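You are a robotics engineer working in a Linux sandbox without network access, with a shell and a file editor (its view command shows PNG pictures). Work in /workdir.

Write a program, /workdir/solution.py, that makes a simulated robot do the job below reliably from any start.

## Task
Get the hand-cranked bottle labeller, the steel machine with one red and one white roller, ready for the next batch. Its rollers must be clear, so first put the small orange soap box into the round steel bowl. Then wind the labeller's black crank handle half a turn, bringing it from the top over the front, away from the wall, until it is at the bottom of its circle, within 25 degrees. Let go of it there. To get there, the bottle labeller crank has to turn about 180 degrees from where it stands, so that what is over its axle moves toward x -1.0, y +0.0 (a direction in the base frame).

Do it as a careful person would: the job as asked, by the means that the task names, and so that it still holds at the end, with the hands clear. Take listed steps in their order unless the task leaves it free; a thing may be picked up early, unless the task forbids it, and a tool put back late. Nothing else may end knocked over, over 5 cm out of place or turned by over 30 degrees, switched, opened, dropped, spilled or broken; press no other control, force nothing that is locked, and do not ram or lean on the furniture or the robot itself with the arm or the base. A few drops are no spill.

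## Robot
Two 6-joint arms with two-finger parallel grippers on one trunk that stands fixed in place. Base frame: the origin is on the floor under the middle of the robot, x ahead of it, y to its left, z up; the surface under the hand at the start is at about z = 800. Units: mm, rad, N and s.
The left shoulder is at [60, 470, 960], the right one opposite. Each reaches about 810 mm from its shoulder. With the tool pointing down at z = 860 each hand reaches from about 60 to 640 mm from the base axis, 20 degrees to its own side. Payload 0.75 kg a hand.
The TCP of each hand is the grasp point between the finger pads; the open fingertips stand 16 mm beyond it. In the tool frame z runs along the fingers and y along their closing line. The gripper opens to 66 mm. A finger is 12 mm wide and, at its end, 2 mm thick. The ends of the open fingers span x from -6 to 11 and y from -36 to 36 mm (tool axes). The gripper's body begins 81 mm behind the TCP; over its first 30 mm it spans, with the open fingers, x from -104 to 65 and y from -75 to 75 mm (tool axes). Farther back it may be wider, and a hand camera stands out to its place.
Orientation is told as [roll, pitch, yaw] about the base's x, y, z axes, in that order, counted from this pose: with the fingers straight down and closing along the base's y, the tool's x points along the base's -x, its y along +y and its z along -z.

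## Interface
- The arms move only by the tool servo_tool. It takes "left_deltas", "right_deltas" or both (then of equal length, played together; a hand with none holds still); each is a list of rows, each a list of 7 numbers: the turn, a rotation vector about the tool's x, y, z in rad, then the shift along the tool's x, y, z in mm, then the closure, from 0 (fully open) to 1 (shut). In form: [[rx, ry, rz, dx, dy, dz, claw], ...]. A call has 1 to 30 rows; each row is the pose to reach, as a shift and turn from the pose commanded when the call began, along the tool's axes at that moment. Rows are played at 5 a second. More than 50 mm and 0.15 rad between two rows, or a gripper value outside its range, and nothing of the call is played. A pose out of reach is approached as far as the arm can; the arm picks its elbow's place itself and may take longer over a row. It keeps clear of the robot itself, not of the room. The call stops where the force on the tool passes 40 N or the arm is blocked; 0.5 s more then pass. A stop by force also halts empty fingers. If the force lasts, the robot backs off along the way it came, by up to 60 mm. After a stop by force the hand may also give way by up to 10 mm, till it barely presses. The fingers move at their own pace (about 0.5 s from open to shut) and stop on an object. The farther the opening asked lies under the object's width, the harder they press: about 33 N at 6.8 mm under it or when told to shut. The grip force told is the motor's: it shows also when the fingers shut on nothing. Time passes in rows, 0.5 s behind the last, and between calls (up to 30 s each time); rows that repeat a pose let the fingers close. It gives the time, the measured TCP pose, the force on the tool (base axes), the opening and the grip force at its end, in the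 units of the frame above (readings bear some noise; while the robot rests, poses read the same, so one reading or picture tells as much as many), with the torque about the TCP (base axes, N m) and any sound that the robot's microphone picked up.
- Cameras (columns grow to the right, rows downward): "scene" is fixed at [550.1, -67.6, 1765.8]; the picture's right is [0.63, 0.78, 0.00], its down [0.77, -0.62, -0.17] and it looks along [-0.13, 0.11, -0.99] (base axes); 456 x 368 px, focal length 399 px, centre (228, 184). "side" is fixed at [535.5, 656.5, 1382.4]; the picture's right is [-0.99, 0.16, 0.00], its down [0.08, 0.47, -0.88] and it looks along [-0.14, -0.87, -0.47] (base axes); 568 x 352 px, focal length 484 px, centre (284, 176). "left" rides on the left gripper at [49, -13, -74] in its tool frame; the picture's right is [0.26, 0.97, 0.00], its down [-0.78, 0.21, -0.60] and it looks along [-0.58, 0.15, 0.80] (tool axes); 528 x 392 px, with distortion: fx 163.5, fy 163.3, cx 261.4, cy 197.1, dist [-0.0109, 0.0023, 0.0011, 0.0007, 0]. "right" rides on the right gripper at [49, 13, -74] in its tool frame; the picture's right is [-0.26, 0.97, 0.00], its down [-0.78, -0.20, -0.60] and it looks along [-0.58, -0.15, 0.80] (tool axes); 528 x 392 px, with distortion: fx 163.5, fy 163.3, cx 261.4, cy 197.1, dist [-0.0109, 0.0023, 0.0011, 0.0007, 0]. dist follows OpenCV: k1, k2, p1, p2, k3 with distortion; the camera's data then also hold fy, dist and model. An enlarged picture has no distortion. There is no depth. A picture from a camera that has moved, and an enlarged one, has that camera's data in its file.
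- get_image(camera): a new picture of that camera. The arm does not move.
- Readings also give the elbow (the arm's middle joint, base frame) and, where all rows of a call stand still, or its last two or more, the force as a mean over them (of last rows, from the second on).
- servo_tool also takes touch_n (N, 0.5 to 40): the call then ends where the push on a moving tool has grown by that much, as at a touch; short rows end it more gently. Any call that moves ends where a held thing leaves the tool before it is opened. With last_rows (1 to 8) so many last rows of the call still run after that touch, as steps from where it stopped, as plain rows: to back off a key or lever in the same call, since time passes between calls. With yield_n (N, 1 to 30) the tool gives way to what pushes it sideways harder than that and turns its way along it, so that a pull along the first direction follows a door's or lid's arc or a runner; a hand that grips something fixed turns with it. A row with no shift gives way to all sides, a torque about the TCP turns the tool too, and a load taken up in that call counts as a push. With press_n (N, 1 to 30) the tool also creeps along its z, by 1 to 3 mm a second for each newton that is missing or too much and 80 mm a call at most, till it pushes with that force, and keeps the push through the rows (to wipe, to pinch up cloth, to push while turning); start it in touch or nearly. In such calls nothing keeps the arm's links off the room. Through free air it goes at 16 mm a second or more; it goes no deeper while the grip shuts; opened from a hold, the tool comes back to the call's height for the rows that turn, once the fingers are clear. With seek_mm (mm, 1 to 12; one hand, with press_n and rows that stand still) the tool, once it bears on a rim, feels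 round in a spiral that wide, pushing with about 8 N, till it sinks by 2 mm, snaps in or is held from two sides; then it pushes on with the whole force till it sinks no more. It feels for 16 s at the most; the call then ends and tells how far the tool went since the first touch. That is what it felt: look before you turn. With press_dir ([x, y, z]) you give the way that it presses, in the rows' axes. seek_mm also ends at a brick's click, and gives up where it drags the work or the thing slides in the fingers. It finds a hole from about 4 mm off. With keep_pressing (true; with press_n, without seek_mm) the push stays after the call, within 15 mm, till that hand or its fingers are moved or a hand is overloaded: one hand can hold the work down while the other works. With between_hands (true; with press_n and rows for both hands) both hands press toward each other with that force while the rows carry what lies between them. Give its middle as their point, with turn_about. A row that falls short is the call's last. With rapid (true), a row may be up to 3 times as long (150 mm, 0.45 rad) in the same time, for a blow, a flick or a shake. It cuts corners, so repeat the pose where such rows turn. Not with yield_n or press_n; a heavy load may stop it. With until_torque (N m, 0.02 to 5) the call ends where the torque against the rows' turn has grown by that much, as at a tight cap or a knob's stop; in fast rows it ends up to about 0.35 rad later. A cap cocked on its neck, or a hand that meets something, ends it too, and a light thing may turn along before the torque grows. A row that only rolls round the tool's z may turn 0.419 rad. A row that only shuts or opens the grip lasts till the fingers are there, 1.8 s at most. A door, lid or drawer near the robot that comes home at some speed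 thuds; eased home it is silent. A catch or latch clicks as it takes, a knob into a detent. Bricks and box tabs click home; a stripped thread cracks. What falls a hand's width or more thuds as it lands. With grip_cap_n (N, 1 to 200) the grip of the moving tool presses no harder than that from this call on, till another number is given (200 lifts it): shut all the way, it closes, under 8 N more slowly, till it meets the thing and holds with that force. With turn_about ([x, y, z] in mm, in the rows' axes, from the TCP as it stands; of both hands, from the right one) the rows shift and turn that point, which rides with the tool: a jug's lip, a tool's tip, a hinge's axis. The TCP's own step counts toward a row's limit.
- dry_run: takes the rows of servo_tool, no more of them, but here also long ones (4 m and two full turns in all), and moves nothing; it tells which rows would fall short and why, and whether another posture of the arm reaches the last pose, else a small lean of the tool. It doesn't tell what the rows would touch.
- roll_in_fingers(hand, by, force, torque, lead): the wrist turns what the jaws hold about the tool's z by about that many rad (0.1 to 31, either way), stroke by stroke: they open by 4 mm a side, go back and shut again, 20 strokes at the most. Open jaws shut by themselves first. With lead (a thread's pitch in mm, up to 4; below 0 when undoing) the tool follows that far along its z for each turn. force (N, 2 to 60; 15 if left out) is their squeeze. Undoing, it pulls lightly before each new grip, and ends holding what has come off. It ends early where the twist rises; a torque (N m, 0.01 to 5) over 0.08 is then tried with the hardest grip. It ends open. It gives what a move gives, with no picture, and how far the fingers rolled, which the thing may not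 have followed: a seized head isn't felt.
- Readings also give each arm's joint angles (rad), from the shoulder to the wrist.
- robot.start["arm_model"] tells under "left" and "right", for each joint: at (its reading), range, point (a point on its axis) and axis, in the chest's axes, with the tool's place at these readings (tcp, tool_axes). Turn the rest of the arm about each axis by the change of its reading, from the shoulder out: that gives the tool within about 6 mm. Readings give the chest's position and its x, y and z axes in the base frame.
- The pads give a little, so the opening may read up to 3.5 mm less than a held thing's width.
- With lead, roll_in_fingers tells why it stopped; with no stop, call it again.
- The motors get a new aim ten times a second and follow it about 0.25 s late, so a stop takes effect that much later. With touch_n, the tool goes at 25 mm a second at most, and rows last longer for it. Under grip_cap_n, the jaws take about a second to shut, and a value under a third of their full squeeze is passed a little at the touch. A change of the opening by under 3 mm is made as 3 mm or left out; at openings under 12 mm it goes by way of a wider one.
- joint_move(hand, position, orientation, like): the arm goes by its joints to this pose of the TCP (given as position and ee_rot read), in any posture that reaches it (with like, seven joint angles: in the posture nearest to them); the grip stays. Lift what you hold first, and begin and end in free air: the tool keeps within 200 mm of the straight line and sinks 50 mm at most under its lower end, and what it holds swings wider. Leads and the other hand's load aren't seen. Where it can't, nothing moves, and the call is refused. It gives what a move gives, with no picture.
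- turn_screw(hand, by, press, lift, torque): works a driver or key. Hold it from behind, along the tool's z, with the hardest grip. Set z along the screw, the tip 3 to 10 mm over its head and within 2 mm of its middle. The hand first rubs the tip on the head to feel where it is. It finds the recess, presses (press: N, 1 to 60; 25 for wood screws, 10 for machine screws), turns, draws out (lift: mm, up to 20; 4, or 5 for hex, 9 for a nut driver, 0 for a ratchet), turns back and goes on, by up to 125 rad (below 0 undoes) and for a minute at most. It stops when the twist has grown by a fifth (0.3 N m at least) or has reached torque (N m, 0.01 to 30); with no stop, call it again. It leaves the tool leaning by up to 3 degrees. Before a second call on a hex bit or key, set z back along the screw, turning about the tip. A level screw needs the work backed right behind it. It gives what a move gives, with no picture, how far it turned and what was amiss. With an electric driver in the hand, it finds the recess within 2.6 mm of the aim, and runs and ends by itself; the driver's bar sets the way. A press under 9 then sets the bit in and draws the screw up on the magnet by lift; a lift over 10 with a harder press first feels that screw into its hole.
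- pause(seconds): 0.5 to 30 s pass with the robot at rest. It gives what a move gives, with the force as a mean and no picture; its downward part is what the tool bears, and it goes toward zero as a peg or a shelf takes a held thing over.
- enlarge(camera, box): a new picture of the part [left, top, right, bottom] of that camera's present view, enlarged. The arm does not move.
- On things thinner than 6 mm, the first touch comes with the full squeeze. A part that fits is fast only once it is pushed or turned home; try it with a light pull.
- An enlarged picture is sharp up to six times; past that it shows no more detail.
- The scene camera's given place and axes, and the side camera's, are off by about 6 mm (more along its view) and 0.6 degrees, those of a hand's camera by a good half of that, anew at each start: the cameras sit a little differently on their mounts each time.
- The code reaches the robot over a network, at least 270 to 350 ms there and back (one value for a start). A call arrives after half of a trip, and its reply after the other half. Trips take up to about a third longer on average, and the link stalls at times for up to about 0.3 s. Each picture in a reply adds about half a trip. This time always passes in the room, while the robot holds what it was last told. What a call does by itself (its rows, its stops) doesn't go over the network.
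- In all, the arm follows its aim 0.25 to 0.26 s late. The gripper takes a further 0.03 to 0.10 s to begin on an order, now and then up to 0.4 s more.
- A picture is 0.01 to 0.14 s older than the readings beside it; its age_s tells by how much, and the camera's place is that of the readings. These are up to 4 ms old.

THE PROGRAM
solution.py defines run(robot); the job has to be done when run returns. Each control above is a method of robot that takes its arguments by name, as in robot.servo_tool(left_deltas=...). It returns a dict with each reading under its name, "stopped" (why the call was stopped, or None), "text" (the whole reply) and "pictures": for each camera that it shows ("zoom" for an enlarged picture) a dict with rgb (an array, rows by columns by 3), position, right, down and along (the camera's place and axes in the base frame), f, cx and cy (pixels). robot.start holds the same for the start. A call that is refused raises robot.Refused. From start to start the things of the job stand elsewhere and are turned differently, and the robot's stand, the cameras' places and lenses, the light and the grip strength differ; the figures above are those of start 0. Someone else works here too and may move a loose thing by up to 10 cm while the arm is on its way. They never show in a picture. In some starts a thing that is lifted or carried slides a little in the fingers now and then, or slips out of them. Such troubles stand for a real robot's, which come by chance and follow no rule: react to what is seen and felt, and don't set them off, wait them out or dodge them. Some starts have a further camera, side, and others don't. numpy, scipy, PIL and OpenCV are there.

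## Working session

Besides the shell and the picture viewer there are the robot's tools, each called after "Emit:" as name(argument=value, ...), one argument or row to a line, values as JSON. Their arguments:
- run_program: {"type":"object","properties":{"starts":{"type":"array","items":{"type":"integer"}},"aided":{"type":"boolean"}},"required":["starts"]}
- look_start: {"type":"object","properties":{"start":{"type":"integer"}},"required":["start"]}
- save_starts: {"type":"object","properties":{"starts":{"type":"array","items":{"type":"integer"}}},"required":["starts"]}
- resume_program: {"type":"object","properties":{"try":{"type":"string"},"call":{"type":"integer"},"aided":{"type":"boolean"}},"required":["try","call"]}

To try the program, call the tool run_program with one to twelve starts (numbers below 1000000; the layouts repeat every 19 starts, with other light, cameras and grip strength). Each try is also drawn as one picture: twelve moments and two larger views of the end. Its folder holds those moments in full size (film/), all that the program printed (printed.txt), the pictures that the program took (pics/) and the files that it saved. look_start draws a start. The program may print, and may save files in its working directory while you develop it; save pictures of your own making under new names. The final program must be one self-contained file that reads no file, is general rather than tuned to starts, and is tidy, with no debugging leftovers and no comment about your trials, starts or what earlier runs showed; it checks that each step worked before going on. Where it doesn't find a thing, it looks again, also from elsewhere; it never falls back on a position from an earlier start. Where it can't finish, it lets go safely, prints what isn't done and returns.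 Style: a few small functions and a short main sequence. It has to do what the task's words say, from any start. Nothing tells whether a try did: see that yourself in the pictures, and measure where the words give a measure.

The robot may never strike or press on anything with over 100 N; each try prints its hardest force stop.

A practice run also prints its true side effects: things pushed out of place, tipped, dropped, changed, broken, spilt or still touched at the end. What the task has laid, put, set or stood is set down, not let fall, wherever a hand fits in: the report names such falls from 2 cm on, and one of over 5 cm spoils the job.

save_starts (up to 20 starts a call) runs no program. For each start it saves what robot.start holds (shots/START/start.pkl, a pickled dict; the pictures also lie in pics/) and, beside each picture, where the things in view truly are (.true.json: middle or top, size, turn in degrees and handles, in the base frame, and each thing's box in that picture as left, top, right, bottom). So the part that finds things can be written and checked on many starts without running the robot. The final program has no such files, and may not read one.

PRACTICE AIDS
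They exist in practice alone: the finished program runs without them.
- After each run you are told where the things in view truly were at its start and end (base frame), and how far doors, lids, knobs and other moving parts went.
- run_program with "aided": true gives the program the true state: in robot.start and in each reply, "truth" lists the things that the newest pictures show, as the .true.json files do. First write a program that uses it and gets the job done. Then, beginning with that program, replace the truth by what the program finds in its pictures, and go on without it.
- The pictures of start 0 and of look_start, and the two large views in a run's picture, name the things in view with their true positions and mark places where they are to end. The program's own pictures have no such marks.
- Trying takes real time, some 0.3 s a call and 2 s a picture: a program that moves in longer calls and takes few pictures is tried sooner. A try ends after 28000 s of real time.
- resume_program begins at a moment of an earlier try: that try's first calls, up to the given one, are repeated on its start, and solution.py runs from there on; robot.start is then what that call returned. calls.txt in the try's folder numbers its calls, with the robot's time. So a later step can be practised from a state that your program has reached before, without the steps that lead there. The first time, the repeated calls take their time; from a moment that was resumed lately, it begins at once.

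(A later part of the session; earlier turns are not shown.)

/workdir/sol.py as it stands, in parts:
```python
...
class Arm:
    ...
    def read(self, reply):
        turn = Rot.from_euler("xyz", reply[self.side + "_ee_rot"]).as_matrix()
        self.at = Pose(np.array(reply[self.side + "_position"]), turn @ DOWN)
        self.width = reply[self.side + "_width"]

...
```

```bash
cd /workdir; ls; wc -l sol.py dev.py; cat sol.py
```

```text
ana.py
base.py
bowl.pkl
bowl2.pkl
col.py
dev.py
drop.py
dump.py
ev.py
evp.py
exp_box.py
exp_flat.py
kin.py
lg.py
m.py
mont.py
per.py
pics
runs
shots
sol.py
sol_v1.py
sol_v2.py
sol_v3.py
solution.py
start0
stop.py
summ.py
surv.py
t1.py
t10.py
t11.py
t12.py
t13.py
t14.py
t15.py
t16.py
t17.py
t18.py
t19.py
t2.py
t20.py
t21.py
t22.py
t23.py
t24.py
t25.py
t26.py
t27.py
t28.py
t29.py
t3.py
t30.py
t31.py
t32.py
t33.py
t4.py
t5.py
t6.py
t7.py
t8.py
t9.py
tips.py
v
  545 sol.py
   32 dev.py
  577 total
"""Puts the soap box from the labeller's rollers into the bowl, then winds the crank to the bottom."""
from collections import namedtuple
from itertools import product

import cv2
import numpy as np
from numpy.linalg import norm
from scipy.optimize import least_squares
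from scipy.spatial.transform import Rotation as Rot

X, Y, Z = np.eye(3)
DOWN = np.diag([-1.0, 1.0, -1.0])

# Sizes of the things, in mm. The labeller's place is that of its red roller; its axle lies along y.
TABLE = 800.0
AXLE_HEIGHT, ROLLER_TOP = 75.0, 87.0
CRANK_RADIUS, HANDLE_OUT = 53.0, 137.0
BOWL_RADIUS, BOWL_HEIGHT, BOWL_DEPTH = 88.0, 75.0, 66.0
BOX_SIZE = np.array([85.0, 32.0, 60.0])

# The arm: wrist to TCP, usable shoulder to wrist, and how far the soft joints hang under a rising aim.
HAND_LENGTH, ARM_REACH, RISE_LAG = 200.0, 598.0, 22.0
HAND_CAMERA = (77, 22, -54)
HAND_CORNERS = [(22, 55, -50), (-22, 55, -50), (20, 75, -81), (-104, 30, -81), (45, 30, -160), HAND_CAMERA]
FAR, NEAR = 90.0, 55.0

Pose = namedtuple("Pose", "p R")
Rest = namedtuple("Rest", "roll_pitch corners orange_spots odds")
Grasp = namedtuple("Grasp", "p R arm width opening foot")


class Trouble(Exception):
    """A step could not be done."""


def ring(n):
    a = np.arange(n) * 2 * np.pi / n
    return np.c_[np.cos(a), np.sin(a), np.zeros(n)]


def unit(v):
    return v / norm(v)


def tilted(tilt, heading):
    """Tool axes with the fingers raised from straight down toward a heading (degrees), closing level."""
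    return Rot.from_euler("yz", [-tilt, heading], degrees=True).as_matrix() @ DOWN


def heading_of(v):
    return np.degrees(np.arctan2(v[1], v[0]))


# ---------------------------------------------------------------- seeing

SIDES = ring(24)[:, :2]
BOX_CORNERS = np.array(list(product((-0.5, 0.5), repeat=3))) * BOX_SIZE
CREAM_FACE = np.array(list(product((-42.5, 42.5), [16], (-18, 30))))
UPRIGHT = Rest((0, 0), BOX_CORNERS, BOX_CORNERS * [0.6, 0.6, 0] + 30 * Z, 0)
ON_END = Rest((0, -90), BOX_CORNERS, BOX_CORNERS * [0, 0.6, 0.6] + 42 * X, 4)
FLAT = Rest((90, 0), CREAM_FACE, np.array([(x, 16, -24) for x in range(-35, 36, 5)]), 4)
HANDLE_SHAPE = np.concatenate([ring(16)[:, [0, 2, 1]] * r + y * Y
                               for r, y in ((6.5, -30), (10, -26.5), (10, 26.5), (6.5, 30))])


def project(pic, points):
    """Pixels of base-frame points; those behind the camera fall far outside the picture."""
    d = points - pic["position"]
    uv = d @ np.c_[pic["right"], pic["down"]] / np.maximum(d @ pic["along"], 1e-3)[..., None]
    if "dist" in pic:
        r2 = np.minimum((uv ** 2).sum(-1, keepdims=True), 5)
        uv = uv * (1 + pic["dist"][0] * r2 + pic["dist"][1] * r2 ** 2)
    return uv * pic["f"] + [pic["cx"], pic["cy"]]


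def colours(pic):
    return cv2.GaussianBlur(pic["rgb"].astype(np.float32), (0, 0), 0.8) + 10


def sample(pic, layer, points):
    """The values of a layer of the picture at base-frame points; NaN outside the picture."""
    layer = np.pad(layer, 1, constant_values=np.nan)
    u, v = np.moveaxis(np.clip(project(pic, points) + 1.5, 0, np.array(layer.shape[::-1]) - 1).astype(int), -1, 0)
    return layer[v, u]


def ramp(value, low, high):
    """0 at low, 1 at high; what is unseen counts as 0."""
    return np.nan_to_num(np.clip((value - low) / (high - low), 0, 1))


def share(pic, mask, points):
    return ramp(sample(pic, 1.0 * mask, points), 0, 1).mean()


def labeller_score(pic, places):
    """A red roller with a white one in front of it, and nothing red around them."""
    r, g, b = np.moveaxis(np.log(colours(pic)), -1, 0)
    red = r - 2 * g + b - np.median(r - 2 * g + b)
    roller = places[:, None] + np.outer([-74, -62, -50, -38, 38, 50, 62, 74], Y) + 5 * Z
    flanks, ends = np.hstack([roller - 40 * X, roller + 28 * X]), places[:, None] + [92 * Y, -92 * Y]
    return (ramp(sample(pic, red, roller), 0.25, 0.55).mean(1)
            * ramp(sample(pic, b, roller - 40 * X) - sample(pic, b, roller), 0.4, 1.2).mean(1)
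            * (1 - ramp(sample(pic, red, flanks), 0.2, 0.4).mean(1)) ** 2
            * (1 - ramp(sample(pic, red, ends), 0.2, 0.4).mean(1) / 2))


def bowl_score(pic, places):
    """The share of the rim that shows as an edge along it, with greyer steel inside than outside."""
    r, g, b = np.moveaxis(np.log(colours(pic)), -1, 0)
    dv, du = np.gradient(cv2.GaussianBlur(np.dstack([g / 2, r - b]), (0, 0), 1.2), axis=(0, 1))
    edge = ((dv - 1j * du) ** 2).sum(-1) / ((du ** 2 + dv ** 2).sum(-1) + 1e-5)
    inside, rim, outside = (places[:, None] + (BOWL_RADIUS + k) * ring(48) for k in (-6, 0, 6))
    pixels = project(pic, rim) @ [1, 1j]
    along = np.exp(-2j * np.angle(np.roll(pixels, 1, 1) - np.roll(pixels, -1, 1)))
    warmer = sample(pic, r - b, outside) - sample(pic, r - b, inside)
    return (ramp((sample(pic, edge, rim) * along).real, 0.85, 0.97) * ramp(warmer, -0.03, 0.1)).mean(1)


def search(pic, score, least, near, span, rise=0):
    """The place within span sideways and rise upward of near that scores best; None if that is under least."""
    for across, upward, step in ((span, rise, min(span / 12, 6)), (6, min(rise, 6), 1.5)):
        s = np.arange(-across, across + 1, step)
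        places = near + np.stack(np.meshgrid(s, s, np.arange(-upward, upward + 1, step)), -1).reshape(-1, 3)
        scores = score(pic, places)
        near = places[np.argmax(scores)]
    return near if scores.max() > least else None


def find_labeller(pic):
    return search(pic, labeller_score, 0.52, np.array([550, 0, TABLE + AXLE_HEIGHT]), 420)


def find_bowl(pic):
    """The middle of the bowl's rim and whether the orange box shows inside it; None if the bowl isn't seen."""
    bowl = search(pic, bowl_score, 0.5, np.array([450, 0, TABLE + BOWL_HEIGHT]), 420)
    if bowl is None:
        return None
    opening = bowl + np.concatenate([radius * ring(radius) for radius in range(5, 75, 5)])
    return bowl, share(pic, orange_mask(pic), opening) > 0.025


def outlines(mask):
    """The convex outline, told by its extent toward each side, of every fair-sized blob that is wholly in view."""
    mask = cv2.morphologyEx(mask.astype(np.uint8), cv2.MORPH_OPEN, np.ones((3, 3)))
    blobs = [blob[:, 0] for blob in cv2.findContours(mask, cv2.RETR_EXTERNAL, cv2.CHAIN_APPROX_NONE)[0]]
    return [(blob @ SIDES.T).max(0) + 0.5 for blob in blobs
            if len(blob) > 50 and blob.min() > 0 and (blob.max(0) + 1 < mask.shape[::-1]).all()]


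def rough_place(pic, outline, shape, R):
    """About where a shape must be to show at this spot and this large."""
    middle = (outline[[0, 6]] - outline[[12, 18]]) / 2
    ray = 300 * (pic["along"] + np.c_[pic["right"], pic["down"]] @ (middle - [pic["cx"], pic["cy"]]) / pic["f"])
    size = np.ptp(project(pic, pic["position"] + ray + shape @ R.T) @ SIDES.T, axis=0).mean()
    return pic["position"] + ray * size / (2 * outline.mean())


def fit_outline(pic, outline, shape, guess, slack):
    """Shifts and turns a shape from guess, by about slack, till it shows this outline. Gives misfit and pose."""
    def pose(v):
        return Pose(guess.p + v[:3] * slack[:3], Rot.from_rotvec(v[3:] * slack[3:]).as_matrix() @ guess.R)

    def misfit(v):
        p, R = pose(v)
        return np.r_[((project(pic, p + shape @ R.T) @ SIDES.T).max(0) - outline) / (0.4 + outline.mean() / 35), v]

    best = least_squares(misfit, np.zeros(6), loss="soft_l1", max_nfev=25)
    return best.cost, pose(best.x)


def best_fit(fits, most):
    cost, pose = min(fits, key=lambda fit: fit[0], default=(np.inf, None))
    return pose if cost < most else None


def find_handle(pic, near):
    """The pose of the black handle, somewhere within the crank's sweep of near; None if it isn't seen."""
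    grey, fits = np.log(colours(pic)).mean(-1), []
    for level in np.arange(3.0, 4.7, 0.1):
        for outline in outlines(grey < level):
            p = rough_place(pic, outline, HANDLE_SHAPE, np.eye(3))
            if norm(p - near) < 2.3 * CRANK_RADIUS and abs(p[1] - near[1]) < 60:
                fits.append(fit_outline(pic, outline, HANDLE_SHAPE, Pose(p, np.eye(3)), (50, 50, 50, 0.08, 0.01, 0.08)))
    return best_fit(fits, 6)


def orange_mask(pic, hue=0.41, spread=0.18, strength=0.3):
    """Pixels about this hue (0 red, 1 yellow) and at least this strong that are redder than wood."""
    r, g, b = np.moveaxis(colours(pic), -1, 0)
    return ((abs(g - b - hue * (r - b)) < spread * (r - b)) & (r - b > np.maximum(strength * r, 35))
            & (r / g > 1.13 * np.median(r / g)))


def box_guesses(pic):
    """Outlines of orange and of cream things, at several levels as cameras differ, with ways the box may rest."""
    r, g, b = np.moveaxis(colours(pic), -1, 0)
    for hue, strength in product((0.33, 0.41, 0.49), np.arange(0.3, 0.7, 0.05)):
        yield from product(outlines(orange_mask(pic, hue, 0.1, strength)), (UPRIGHT, ON_END), range(0, 180, 45))
    for level in range(80, 231, 15):
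        yield from product(outlines((b > level) & (r / g < 0.96 * np.median(r / g))), [FLAT], range(0, 360, 60))


def at_height(pic, p, height):
    """The point at this height that shows where p does."""
    ray = p - pic["position"]
    return pic["position"] + ray * (height - pic["position"][2]) / ray[2]


def over_labeller(points, axle):
    return (abs(points - axle - 25 * X)[..., :2] < [110, 100]).all(-1)


def find_box(pic, axle, near, span):
    """The pose of the orange box, resting on the rollers or the table within span of near; None if it isn't seen."""
    orange, fits = orange_mask(pic), []
    for outline, rest, yaw in box_guesses(pic):
        R = Rot.from_euler("xyz", [*rest.roll_pitch, yaw], degrees=True).as_matrix()
        p = rough_place(pic, outline, rest.corners, R)
        height = TABLE + (ROLLER_TOP if over_labeller(p, axle) else 4) + abs(R[2]) @ BOX_SIZE / 2
        above = pic["position"][2] - height
        if abs(p[2] - height) < 30 + 0.2 * above and norm((p - near)[:2]) < span:
            guess = Pose(at_height(pic, p, height), R)
            cost, (p, R) = fit_outline(pic, outline, rest.corners, guess, (80, 80, 15, 0.07, 0.07, 1))
            if share(pic, orange, p + rest.orange_spots @ R.T) > 0.7:
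                fits.append((cost + rest.odds, Pose(at_height(pic, p, height) if above > 400 else p, R)))
    return best_fit(fits, 15)


# ---------------------------------------------------------------- moving

class Arm:
    """One arm. It keeps the pose last commanded (aim), which rows count from, beside the measured one (at)."""

    def __init__(self, robot, side):
        self.robot, self.side, self.closure = robot, side, 0.0
        self.outward = 1 if side == "left" else -1
        self.shoulder = np.array(robot.start["chest position"]) + [60, 470 * self.outward, 0]
        self.read(robot.start)
        self.aim = self.at

    def read(self, reply):
        turn = Rot.from_euler("xyz", reply[self.side + "_ee_rot"]).as_matrix()
        self.at = Pose(np.array(reply[self.side + "_position"]), turn @ DOWN)
        self.width = reply[self.side + "_width"]

    def picture(self):
        return self.robot.get_image(camera=self.side)["pictures"][self.side]

    def overreach(self, p, R):
        """The line from the shoulder to the wrist for this pose, and how much too long it is."""
        line = p - HAND_LENGTH * R[:, 2] - self.shoulder
        return unit(line), norm(line) - ARM_REACH

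    def reaches(self, p, R):
        return self.overreach(p, R)[1] < -8

    def within_reach(self, p, R):
        line, excess = self.overreach(p, R)
        return Pose(p - max(excess, 0) * line, R)

    def holds_box(self):
        return self.closure == 1 and 24 < self.width < 63

    def play(self, poses, **options):
        """One servo call through these poses. False if it was stopped or fell short."""
        rows = [[*Rot.from_matrix(self.aim.R.T @ R).as_rotvec(), *(p - self.aim.p) @ self.aim.R, self.closure]
                for p, R in poses]
        reply = self.robot.servo_tool(**{self.side + "_deltas": np.array(rows).tolist()}, **options)
        self.read(reply)
        done = not reply["stopped"] and "out of reach" not in reply["text"]
        self.aim = poses[-1] if done else self.at
        return done

    def follow(self, path, R, speed):
        """Leads the aim through the points of path at speed (mm/s), turning evenly to R. False if it ended early."""
        path = np.r_[[self.aim.p], path]
        way = np.r_[0, np.cumsum(norm(np.diff(path, axis=0), axis=1))]
        turn = Rot.from_matrix(self.aim.R.T @ R).as_rotvec()
        count = 1 + int(max(way[-1] * 5 / speed, norm(turn) / 0.1))
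        poses = [self.within_reach(np.array([np.interp(k * way[-1], way, axis) for axis in path.T]),
                                   self.aim.R @ Rot.from_rotvec(k * turn).as_matrix())
                 for k in np.arange(1, count + 1) / count]
        return all(self.play(poses[i:i + 30]) for i in range(0, count, 30))

    def move(self, p, R, speed=110):
        """Goes straight to a pose. Joint friction alone can set off a force stop, so it tries once more, slowly."""
        for pace in (speed, min(speed, 25)):
            lead = RISE_LAG * Z * (p[2] > self.at.p[2] + 5)
            if self.follow([self.at.p + lead, p + lead], R, pace):
                return True
        return False

    def settle(self, p, R):
        """Goes slowly to a pose and makes up for what the tool trails. False if it stays well short."""
        self.move(p, R, 30)
        for _ in range(2):
            if 3 < norm(p - self.at.p) < 25:
                self.follow([self.aim.p + p - self.at.p], R, 20)
        return norm(p - self.at.p) < 10

    def grip(self, opening, force=25):
        self.closure = 1 - opening / 66
        self.play([self.aim], grip_cap_n=force)

    def back_off(self, distance, opening=66):
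        """Stops pressing, opens the fingers and draws back along them."""
        self.move(self.at.p, self.aim.R, 50)
        self.grip(opening)
        self.move(self.at.p - distance * self.aim.R[:, 2], self.aim.R, 50)

    def park(self):
        """Opens empty fingers, rises clear of the things on the table and goes to the side."""
        if self.closure and not self.holds_box():
            self.grip(66)
        if self.at.p[2] < TABLE + 170:
            self.move(np.r_[(self.at.p - 40 * self.aim.R[:, 2])[:2], TABLE + 190], self.aim.R, 80)
        aside = np.array([300, 330 * self.outward, TABLE + 270])
        if norm(self.at.p - aside) > 40:
            self.move(aside, DOWN, 140)


def views(robot, arms):
    """Pictures of the table with the arms aside: from the fixed camera, then from each hand in several places."""
    for arm in arms:
        arm.park()
    yield robot.get_image(camera="scene")["pictures"]["scene"]
    for (x, y, tilt), arm in product(((400, 120, 0), (450, 60, 15), (530, 50, 35)), arms):
        arm.move(np.array([x, y * arm.outward, TABLE + 255]), tilted(tilt, -25 * arm.outward))
        pic = arm.picture()
        arm.park()
        yield pic


def locate(robot, arms, find, name):
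    for pic in views(robot, arms):
        found = find(pic)
        if found is not None:
            return found
    raise Trouble(f"the {name} was not found")


def close_in(arm, thing, grasp_for, find):
    """Looks at a thing from ever closer, as the hand lies off its readings, till it is seen where expected."""
    back = FAR
    for _ in range(6):
        p, R = grasp_for(thing)[:2]
        arm.move(p - back * R[:, 2], R, 110 if back > NEAR else 50)
        seen = find(arm.picture(), thing)
        if seen is None:
            back = min(back + 30, 150)
            continue
        shift, thing = norm(seen.p - thing.p), seen
        if back == NEAR and shift < 12:
            return thing
        back = FAR if shift > 35 else NEAR
    return None


# ---------------------------------------------------------------- the soap box

def intrusion(p, R, opening, axle, bowl):
    """How deep the hand, on its way in to this pose, would be in the bowl, the labeller or what lies on the table."""
    side = np.array([(0, opening / 2 + 5, 16), *HAND_CORNERS])
    hand = np.r_[side, side * [1, -1, 1]]
    corners = p + np.r_[hand, hand - FAR * Z] @ R.T
    top = TABLE + np.select([over_labeller(corners, axle), norm(corners - p, axis=1) > 60], [ROLLER_TOP + 10, 35], 3)
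    in_bowl = np.minimum(BOWL_RADIUS + 15 - norm((corners - bowl)[:, :2], axis=1), bowl[2] + 8 - corners[:, 2])
    return max(0, *(top - corners[:, 2]), *in_bowl)


def plan_grasp(arms, box, axle, bowl):
    """The grasp of the box's upper part that is as upright and square as reach and room allow."""
    up = np.argmax(abs(box.R[2]))
    across = 2 if up == 1 else 1
    height, width, length = BOX_SIZE[[up, across, 3 - up - across]]
    opening = min(width + max(12, norm((box.p - bowl)[:2]) - BOWL_RADIUS - 30), 66)
    plans = []
    for arm, flip, skew, tilt, end in product(arms, (-90, 90), range(-18, 19, 6), range(8, 69, 4), (0, -1, 1)):
        heading = heading_of(box.R[:, across]) + flip
        R, ahead = tilted(tilt, heading + skew), tilted(90, heading)[:, 2]
        p = box.p + (height / 2 - 9) * Z + end * (length / 2 - 18) * ahead
        if arm.reaches(p, R) and unit(box.p - arm.shoulder) @ ahead > -0.2:
            cost = tilt ** 2 / 30 + abs(skew) * width / 12 + 8 * abs(end) + 5 * intrusion(p, R, opening, axle, bowl)
            plans.append((cost, Grasp(p, R, arm, width, opening, (box.p - height / 2 * Z - p) @ R)))
    if not plans:
        raise Trouble("the soap box lies out of reach")
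    return min(plans, key=lambda plan: plan[0])[1]


def pick_box(arm, box, axle, bowl):
    """Grips and lifts the box, trying a little aside if a finger lands on it. Gives the grasp, or None."""
    box = close_in(arm, box, lambda seen: plan_grasp([arm], seen, axle, bowl),
                   lambda pic, last: find_box(pic, axle, last.p, 130))
    if box is None:
        return None
    grasp = plan_grasp([arm], box, axle, bowl)
    arm.grip(grasp.opening)
    for aside, back in ((0, 35), (5, NEAR), (-5, NEAR)):
        p = grasp.p + aside * grasp.R[:, 1]
        arm.settle(p - back * grasp.R[:, 2], grasp.R)
        if arm.settle(p, grasp.R):
            arm.grip(0)
            break
    if not arm.holds_box() or abs(arm.width - grasp.width) > 6:
        arm.back_off(FAR, grasp.opening)
        return None
    toward_shoulder = unit((arm.shoulder - grasp.p) * [1, 1, 0])
    lifted = np.r_[grasp.p[:2], max(grasp.p[2] + 55, TABLE + 175)]
    for drawn_in in (21, 60):
        arm.move(lifted + drawn_in * toward_shoulder, grasp.R, 50)
    return grasp


def let_go(arm):
    """Opens the fingers round the box that has been set down, and leaves upward."""
    arm.move(arm.at.p, arm.aim.R, 50)
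    arm.grip(min(arm.width + 24, 66))
    arm.move(arm.at.p + 100 * Z - 30 * arm.aim.R[:, 2], arm.aim.R, 60)


def set_in_bowl(arm, grasp, bowl):
    """Sights the rim from beside the bowl and from over it, then sets the box on its floor if all is well."""
    heading, tilt = heading_of(bowl - arm.shoulder), max(np.degrees(np.arccos(-grasp.R[2, 2])) / 2, 10)
    while tilt < 45 and not arm.reaches(bowl + 100 * Z, tilted(tilt, heading)):
        tilt += 3
    R, ahead = tilted(tilt, heading), tilted(90, heading)[:, 2]
    beside = 75 * arm.outward * np.cross(Z, ahead) - 3 * tilt * ahead
    for offset, least, span, rise in ((beside + 170 * Z, 0.28, 132, 24), (115 * Z - 25 * ahead, 0.22, 36, 15)):
        near = np.r_[bowl[:2], TABLE + BOWL_HEIGHT]
        arm.move(near + offset, R, 80)
        bowl = search(arm.picture(), bowl_score, least, near, span, rise) if arm.holds_box() else None
        if bowl is None:
            return
    down = bowl - BOWL_DEPTH * Z - R @ grasp.foot - 5 * ahead
    down[2] = max(down[2], bowl[2] - (R @ HAND_CAMERA)[2]) - 5
    arm.settle(down + 85 * Z, R)
    arm.move(down, R, 30)
    if arm.holds_box() and arm.at.p[2] < down[2] + 40:
        let_go(arm)


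def deliver(robot, arms, grasp, bowl):
    """Takes the held box to the bowl, looking for the bowl anew if need be; else sets it back where it was."""
    arm = grasp.arm
    try:
        for _ in range(3):
            set_in_bowl(arm, grasp, bowl)
            arm.park()
            if not arm.holds_box():
                return
            bowl, _ = locate(robot, arms, find_bowl, "bowl")
        raise Trouble("the soap box could not be lowered into the bowl")
    finally:
        if arm.holds_box():
            arm.move(grasp.p + 90 * Z, grasp.R, 80)
            arm.move(grasp.p, grasp.R, 30)
            let_go(arm)


def clear_rollers(robot, arms, axle):
    """Brings the box into the bowl, from wherever it lies, till it is seen there."""
    for tries_left in range(5, -1, -1):
        bowl, box_inside = locate(robot, arms, find_bowl, "bowl")
        if box_inside:
            return
        if not tries_left:
            raise Trouble("the soap box could not be brought into the bowl")
        box = locate(robot, arms, lambda pic: find_box(pic, axle, (axle + bowl) / 2, 300), "soap box")
        grasp = pick_box(plan_grasp(arms, box, axle, bowl).arm, box, axle, bowl)
        if grasp:
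            deliver(robot, arms, grasp, bowl)


# ---------------------------------------------------------------- the crank

CRANK_FINGERS = tilted(62, -45)[:, 2]
CRANK_JAW = unit(np.cross(Y, CRANK_FINGERS))
CRANK_HAND = np.c_[np.cross(CRANK_JAW, CRANK_FINGERS), CRANK_JAW, CRANK_FINGERS]


def on_circle(angle):
    """The handle's offset from the axle when wound this many degrees from the top over the front."""
    a = np.radians(angle)
    return CRANK_RADIUS * (np.multiply.outer(np.cos(a), Z) - np.multiply.outer(np.sin(a), X))


def sight_handle(arm, near):
    handle = close_in(arm, Pose(near, np.eye(3)), lambda seen: Pose(seen.p + 5 * Y, CRANK_HAND),
                      lambda pic, last: find_handle(pic, last.p))
    if handle is None:
        raise Trouble("the crank handle was not found")
    return handle.p


def sweep(arm, start, first, last):
    """Leads the tool, which is at start for the angle first, round the handle's circle to the angle last."""
    angles = np.linspace(first, last, 2 + int(abs(last - first) / 3))
    for part in np.array_split(angles[1:], 1 + len(angles) // 14):
        arm.follow(start - on_circle(first) + on_circle(part), CRANK_HAND, 16)


def pull_handle(arm, handle, angle, goal):
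    """Over the top and front: draws the handle along, loose between the fingers, so that it can turn in them."""
    if arm.settle(handle + 5 * Y, CRANK_HAND):
        arm.grip(26)
        sweep(arm, handle + 5 * Y, angle, goal)


def push_handle(arm, handle, angle, goal):
    """Under the axle the fingers have no room round the handle: pushes it on in the notch between their tips."""
    arm.grip(12)
    if arm.settle(handle - 38 * CRANK_FINGERS, CRANK_HAND):
        sweep(arm, handle - 29 * CRANK_FINGERS + arm.aim.p - arm.at.p, angle, goal)


def wind_crank(arm, axle):
    """Winds the handle stroke by stroke, and measures its angle after each."""
    handle = sight_handle(arm, axle + HANDLE_OUT * Y + on_circle(0))
    hub, angle = handle - on_circle(0), 0
    for _ in range(6):
        stroke, goal = (pull_handle, 130) if angle < 80 else (push_handle, 176)
        stroke(arm, handle, angle, goal)
        arm.back_off(FAR)
        handle = sight_handle(arm, hub + on_circle(110 if stroke is pull_handle else goal))
        angle = (np.degrees(np.arctan2(hub[0] - handle[0], handle[2] - hub[2])) + 60) % 360 - 60
        if angle > 170:
            break
    if abs(angle - 180) > 20:
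        raise Trouble(f"the crank stands {angle:.0f} degrees from the top")


def run(robot):
    arms = [Arm(robot, "left"), Arm(robot, "right")]
    steps = ["put the soap box into the bowl", "wind the crank to the bottom"]
    try:
        axle = locate(robot, arms, find_labeller, "labeller")
        clear_rollers(robot, arms, axle)
        steps.pop(0)
        wind_crank(arms[0], axle)
        print("Done: the soap box is in the bowl and the crank handle is at the bottom.")
    except (Trouble, robot.Refused) as trouble:
        print(f"Not done: {'; '.join(steps)}. Reason: {trouble}.")
    for arm in arms:
        arm.park()
```

```bash
cd /workdir; cat dev.py; ls runs | tail -5; ls runs/025*; cat summ.py; cat lg.py
```

```text
# ---- development wrapper
import pickle
np.set_printoptions(precision=0,suppress=True,linewidth=170)
_run=run; _EV=[]; _T={}
def _tr():
    b=_T.get('picked soap box',{});c=_T.get('bottle labeller crank',{})
    return f"box {[int(v) for v in b.get('centre',[])]} {b.get('yaw')} {b.get('tilt')} crank {c.get('now')}"
class _Spy:
    def __init__(s,r): s._r=r;s.start=r.start;s.Refused=r.Refused;_T.update({t['name']:t for t in r.start.get('truth',[])})
    def __getattr__(s,n):
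        def f(**kw):
            r=getattr(s._r,n)(**kw);_T.update({t['name']:t for t in r.get('truth',[])})
            _EV.append((n,kw,dict(r),dict(_T)));return r
        return f
_L=open('log.txt','w')
def _wrap(name):
    g=globals();f=g[name]
    def w(*a,**k):
        r=f(*a,**k);v=r.p if isinstance(r,Pose) else r if isinstance(r,(np.ndarray,bool,np.bool_)) or r is None else ''
        print('#',len(_EV),name,v,_tr(),file=_L,flush=True);return r
    g[name]=w
for _n in 'search find_box find_handle pick_box set_in_bowl pull_handle push_handle let_go'.split(): _wrap(_n)
_play=Arm.play
def _p(s,poses,**k):
    r=_play(s,poses,**k);e=_EV[-1][2]
    print(len(_EV),s.side[0],e['t'],s.at.p,'lag',poses[-1].p-s.at.p,'F',np.array(e[s.side+'_force']),'w',round(s.width),'c',_T.get('bottle labeller crank',{}).get('now'),(e['stopped'] or '')[:90],file=_L,flush=True);return r
Arm.play=_p
def run(robot):
    try: _run(_Spy(robot))
    finally: pickle.dump((robot.start,_EV),open('ev.pkl','wb'))
025_start535
025_start538
025_start540
025_start545
025_start558
runs/025_start29:
calls.txt
ev.pkl
film
film.png
log.txt
pics
printed.txt
solution.py

runs/025_start33:
calls.txt
ev.pkl
film
film.png
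log.txt
pics
printed.txt
solution.py

runs/025_start514:
calls.txt
ev.pkl
film
film.png
log.txt
pics
printed.txt
solution.py

runs/025_start535:
calls.txt
ev.pkl
film
film.png
log.txt
pics
printed.txt
solution.py

runs/025_start538:
calls.txt
ev.pkl
film
film.png
log.txt
pics
printed.txt
solution.py

runs/025_start540:
calls.txt
ev.pkl
film
film.png
log.txt
pics
printed.txt
solution.py

runs/025_start545:
calls.txt
ev.pkl
film
film.png
log.txt
pics
printed.txt
solution.py

runs/025_start558:
calls.txt
ev.pkl
film
film.png
log.txt
pics
printed.txt
solution.py
import pickle,json,glob,sys
import numpy as np
for i in sorted(int(d.split('/')[1]) for d in glob.glob('shots/*')):
    s=pickle.load(open(f'shots/{i}/start.pkl','rb'))
    T={}
    for c in s['pictures']:
        for t in json.load(open(f'shots/{i}/pics/000_{c}.true.json'))['things']:
            T.setdefault(t['name'],t)
    b=T.get('picked soap box');w=T.get('steel wash bowl');c=T.get('bottle labeller crank')
    print(i,list(s['pictures']),'L',s['left_position'],'R',s['right_position'],s['chest position'])
    print('   box',b['centre'],b['size'],b['yaw'],b['tilt'],b['foot_top_z'],'| bowl',w['centre'],w['size'],w['foot_top_z'])
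    print('   crank',c['centre'],c['handles'],c['axis'],c['pivot'],c['now'], set(T)-{'picked soap box','steel wash bowl','bottle labeller crank'})
    for cam in ('scene','side'):
        if cam in s['pictures']:
            p=s['pictures'][cam];print('   ',cam,p['position'],p['along'],p['f'],p['rgb'].shape)
import pickle,sys,numpy as np
from scipy.spatial.transform import Rotation as Rot
np.set_printoptions(precision=0,suppress=True,linewidth=170)
out,LOG=pickle.load(open(f'runs/{sys.argv[1]}/out.pkl','rb'))
a,b=(int(v) for v in sys.argv[2:4]) if len(sys.argv)>2 else (0,999)
last=None
for i,(s,cp,cR,r) in list(enumerate(LOG))[a:b]:
    p=np.array(r[s+'_position']);R=Rot.from_euler('xyz',r[s+'_ee_rot']).as_matrix()@np.diag([-1.,1,-1])
    print(i,s[0],r['t'],p,'mv',p-last if last is not None else '','lag',cp-p,'rot',np.degrees(Rot.from_matrix(cR@R.T).as_rotvec()),'F',np.array(r[s+'_force']),'w',round(r[s+'_width']),(r['stopped'] or '')[:12]);last=p
```

```bash
cd /workdir; grep -n "^#" runs/025_start29/log.txt | tail -40; for s in 33 514 535 538 540 545 558; do echo == $s; grep "^#" runs/025_start$s/log.txt | tail -7; done
```

```text
3:# 3 search [694. -92. 875.] box [] None None crank None
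4:# 4 search [459. -58. 875.] box [] None None crank None
5:# 5 find_box [675. -87. 917.] box [] None None crank None
7:# 7 find_box [690. -85. 919.] box [] None None crank None
9:# 9 find_box [689. -85. 921.] box [] None None crank None
17:# 16 pick_box  box [] None None crank None
19:# 18 search [462. -54. 874.] box [] None None crank None
21:# 20 search [459. -56. 875.] box [] None None crank None
28:# 26 let_go None box [] None None crank None
29:# 26 set_in_bowl None box [] None None crank None
32:# 29 search [462. -58. 875.] box [] None None crank None
34:# 31 find_handle [693.  50. 931.] box [] None None crank None
36:# 33 find_handle [691.  51. 932.] box [] None None crank None
43:# 39 pull_handle None box [] None None crank None
48:# 44 find_handle [645.  49. 858.] box [] None None crank None
50:# 46 find_handle [640.  51. 862.] box [] None None crank None
56:# 51 push_handle None box [] None None crank None
61:# 56 find_handle [681.  48. 825.] box [] None None crank None
63:# 58 find_handle [676.  51. 829.] box [] None None crank None
67:# 61 push_handle None box [] None None crank None
72:# 66 find_handle [678.  51. 829.] box [] None None crank None
74:# 68 find_handle [677.  51. 830.] box [] None None crank None
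78:# 71 push_handle None box [] None None crank None
83:# 76 find_handle [680.  49. 827.] box [] None None crank None
85:# 78 find_handle [678.  51. 829.] box [] None None crank None
89:# 81 push_handle None box [] None None crank None
94:# 86 find_handle [682.  49. 826.] box [] None None crank None
96:# 88 find_handle [680.  50. 827.] box [] None None crank None
100:# 91 push_handle None box [] None None crank None
105:# 96 find_handle [679.  50. 829.] box [] None None crank None
107:# 98 find_handle [680.  50. 828.] box [] None None crank None
== 33
# 34 find_handle [698.  58. 926.] box [] None None crank None
# 40 pull_handle None box [] None None crank None
# 45 find_handle [653.  58. 851.] box [] None None crank None
# 47 find_handle [654.  58. 850.] box [] None None crank None
# 52 push_handle None box [] None None crank None
# 57 find_handle [699.  58. 821.] box [] None None crank None
# 59 find_handle [700.  57. 820.] box [] None None crank None
== 514
# 33 find_handle [693.  44. 922.] box [] None None crank None
# 39 pull_handle None box [] None None crank None
# 44 find_handle [642.  43. 852.] box [] None None crank None
# 46 find_handle [646.  41. 849.] box [] None None crank None
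# 50 push_handle None box [] None None crank None
# 55 find_handle [691.  41. 819.] box [] None None crank None
# 57 find_handle [691.  42. 819.] box [] None None crank None
== 535
# 33 find_handle [701.  53. 920.] box [] None None crank None
# 39 pull_handle None box [] None None crank None
# 44 find_handle [651.  53. 844.] box [] None None crank None
# 46 find_handle [651.  53. 844.] box [] None None crank None
# 51 push_handle None box [] None None crank None
# 56 find_handle [703.  55. 818.] box [] None None crank None
# 58 find_handle [710.  53. 813.] box [] None None crank None
== 538
# 36 find_handle [699.  46. 927.] box [] None None crank None
# 42 pull_handle None box [] None None crank None
# 47 find_handle [647.  44. 863.] box [] None None crank None
# 49 find_handle [648.  44. 863.] box [] None None crank None
# 53 push_handle None box [] None None crank None
# 58 find_handle [693.  44. 823.] box [] None None crank None
# 60 find_handle [693.  45. 824.] box [] None None crank None
== 540
# 33 find_handle [697.  44. 917.] box [] None None crank None
# 39 pull_handle None box [] None None crank None
# 44 find_handle [650.  41. 842.] box [] None None crank None
# 46 find_handle [649.  42. 843.] box [] None None crank None
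# 50 push_handle None box [] None None crank None
# 55 find_handle [705.  39. 816.] box [] None None crank None
# 57 find_handle [705.  42. 814.] box [] None None crank None
== 545
# 33 find_handle [703.  52. 927.] box [] None None crank None
# 39 pull_handle None box [] None None crank None
# 44 find_handle [655.  53. 856.] box [] None None crank None
# 46 find_handle [655.  53. 856.] box [] None None crank None
# 50 push_handle None box [] None None crank None
# 55 find_handle [705.  52. 825.] box [] None None crank None
# 57 find_handle [704.  53. 824.] box [] None None crank None
== 558
# 32 find_handle [696.  39. 918.] box [] None None crank None
# 38 pull_handle None box [] None None crank None
# 43 find_handle [641.  38. 846.] box [] None None crank None
# 45 find_handle [639.  39. 849.] box [] None None crank None
# 50 push_handle None box [] None None crank None
# 55 find_handle [693.  40. 809.] box [] None None crank None
# 57 find_handle [699.  39. 807.] box [] None None crank None
```

```bash
cd /workdir; cp sol.py sol_v4.py
python - <<'E'
s=open('sol.py').read()
a="        stroke, goal = (pull_handle, 130) if angle < 80 else (push_handle, 176)\n"
b="        stroke, goal = (pull_handle, 130) if angle < 80 else (push_handle, max(176, angle + 20))\n"
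assert a in s
s=s.replace(a,b)
open('sol.py','w').write(s)
E
cat sol.py dev.py > solution.py; python -c "import ast;ast.parse(open('solution.py').read())"; awk 'length>120' sol.py
```

```text
(no output)
```

Emit:
run_program(
  starts=[29],
)

```text
start 29: the program ran to its end; ended at 145 s after 71 calls; force stops 0; side effects: none; picture: runs/026_start29/film.png
truly, at the start (base frame, mm): picked soap box middle [678.0, -80.0, 917.0], turned 180.0 degrees; steel wash bowl middle [458.0, -51.0, 838.0], turned -100.0 degrees; bottle labeller crank middle [698.0, -51.0, 886.0], turned to 0.0 degrees (shut 0.0, open 360.0); unstamped soap bar middle [360.0, -276.0, 812.0], turned -90.0 degrees; unstamped soap bar middle [360.0, -361.0, 812.0], turned -90.0 degrees; bottle labeller idle roller middle [658.0, -80.0, 875.0], turned to 9.6 degrees (shut 0.0, open 360.0); unstamped soap bar middle [360.0, -446.0, 812.0], turned -90.0 degrees
truly, at the end (base frame, mm): picked soap box middle [459.0, -54.0, 839.0], turned -134.0 degrees; steel wash bowl middle [458.0, -51.0, 838.0], turned -100.0 degrees; bottle labeller crank middle [697.0, -51.0, 864.0], turned to 172.3 degrees (shut 0.0, open 360.0); unstamped soap bar middle [360.0, -361.0, 812.0], turned -90.0 degrees; unstamped soap bar middle [360.0, -276.0, 812.0], turned -90.0 degrees; unstamped soap bar middle [360.0, -446.0, 812.0], turned -90.0 degrees; coaster blank middle [360.0, -586.0, 803.0], turned -90.0 degrees; soap stamping press handle middle [731.0, -300.0, 973.0], turned to -0.0 degrees (shut 0.0, open 40.0)
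truly, parts that move: bottle labeller crank turns from 0 (shut) to 360 (open) degrees: 0 at the start, 0 to 172.3 on the way, 172.3 at the end; bottle labeller idle roller turns from 0 (shut) to 360 (open) degrees: 9.6 at the start, 9.6 to 14.4 on the way, 14.4 at the end; soap stamping press handle turns from 0 (shut) to 40 (open) degrees: -0 at the start, -0 to -0 on the way, -0 at the end; coaster heat press handle turns from 0 (shut) to 40 (open) degrees: -0 at the start, -0 to -0 on the way, -0 at the end; room light switch rocker turns from -7 (shut) to 7 (open) degrees: 7 at the start, 7 to 7 on the way, 7 at the end
Done: the soap box is in the bowl and the crank handle is at the bottom.
```

```bash
cd /workdir; cp sol.py solution.py; python -m pyflakes solution.py 2>/dev/null; grep -n "open(\|truth\|pickle" solution.py; python - <<'E'
print([(s,s%19) for s in range(700001,700020)])
E
```

```text
[(700001, 3), (700002, 4), (700003, 5), (700004, 6), (700005, 7), (700006, 8), (700007, 9), (700008, 10), (700009, 11), (700010, 12), (700011, 13), (700012, 14), (700013, 15), (700014, 16), (700015, 17), (700016, 18), (700017, 0), (700018, 1), (700019, 2)]
```

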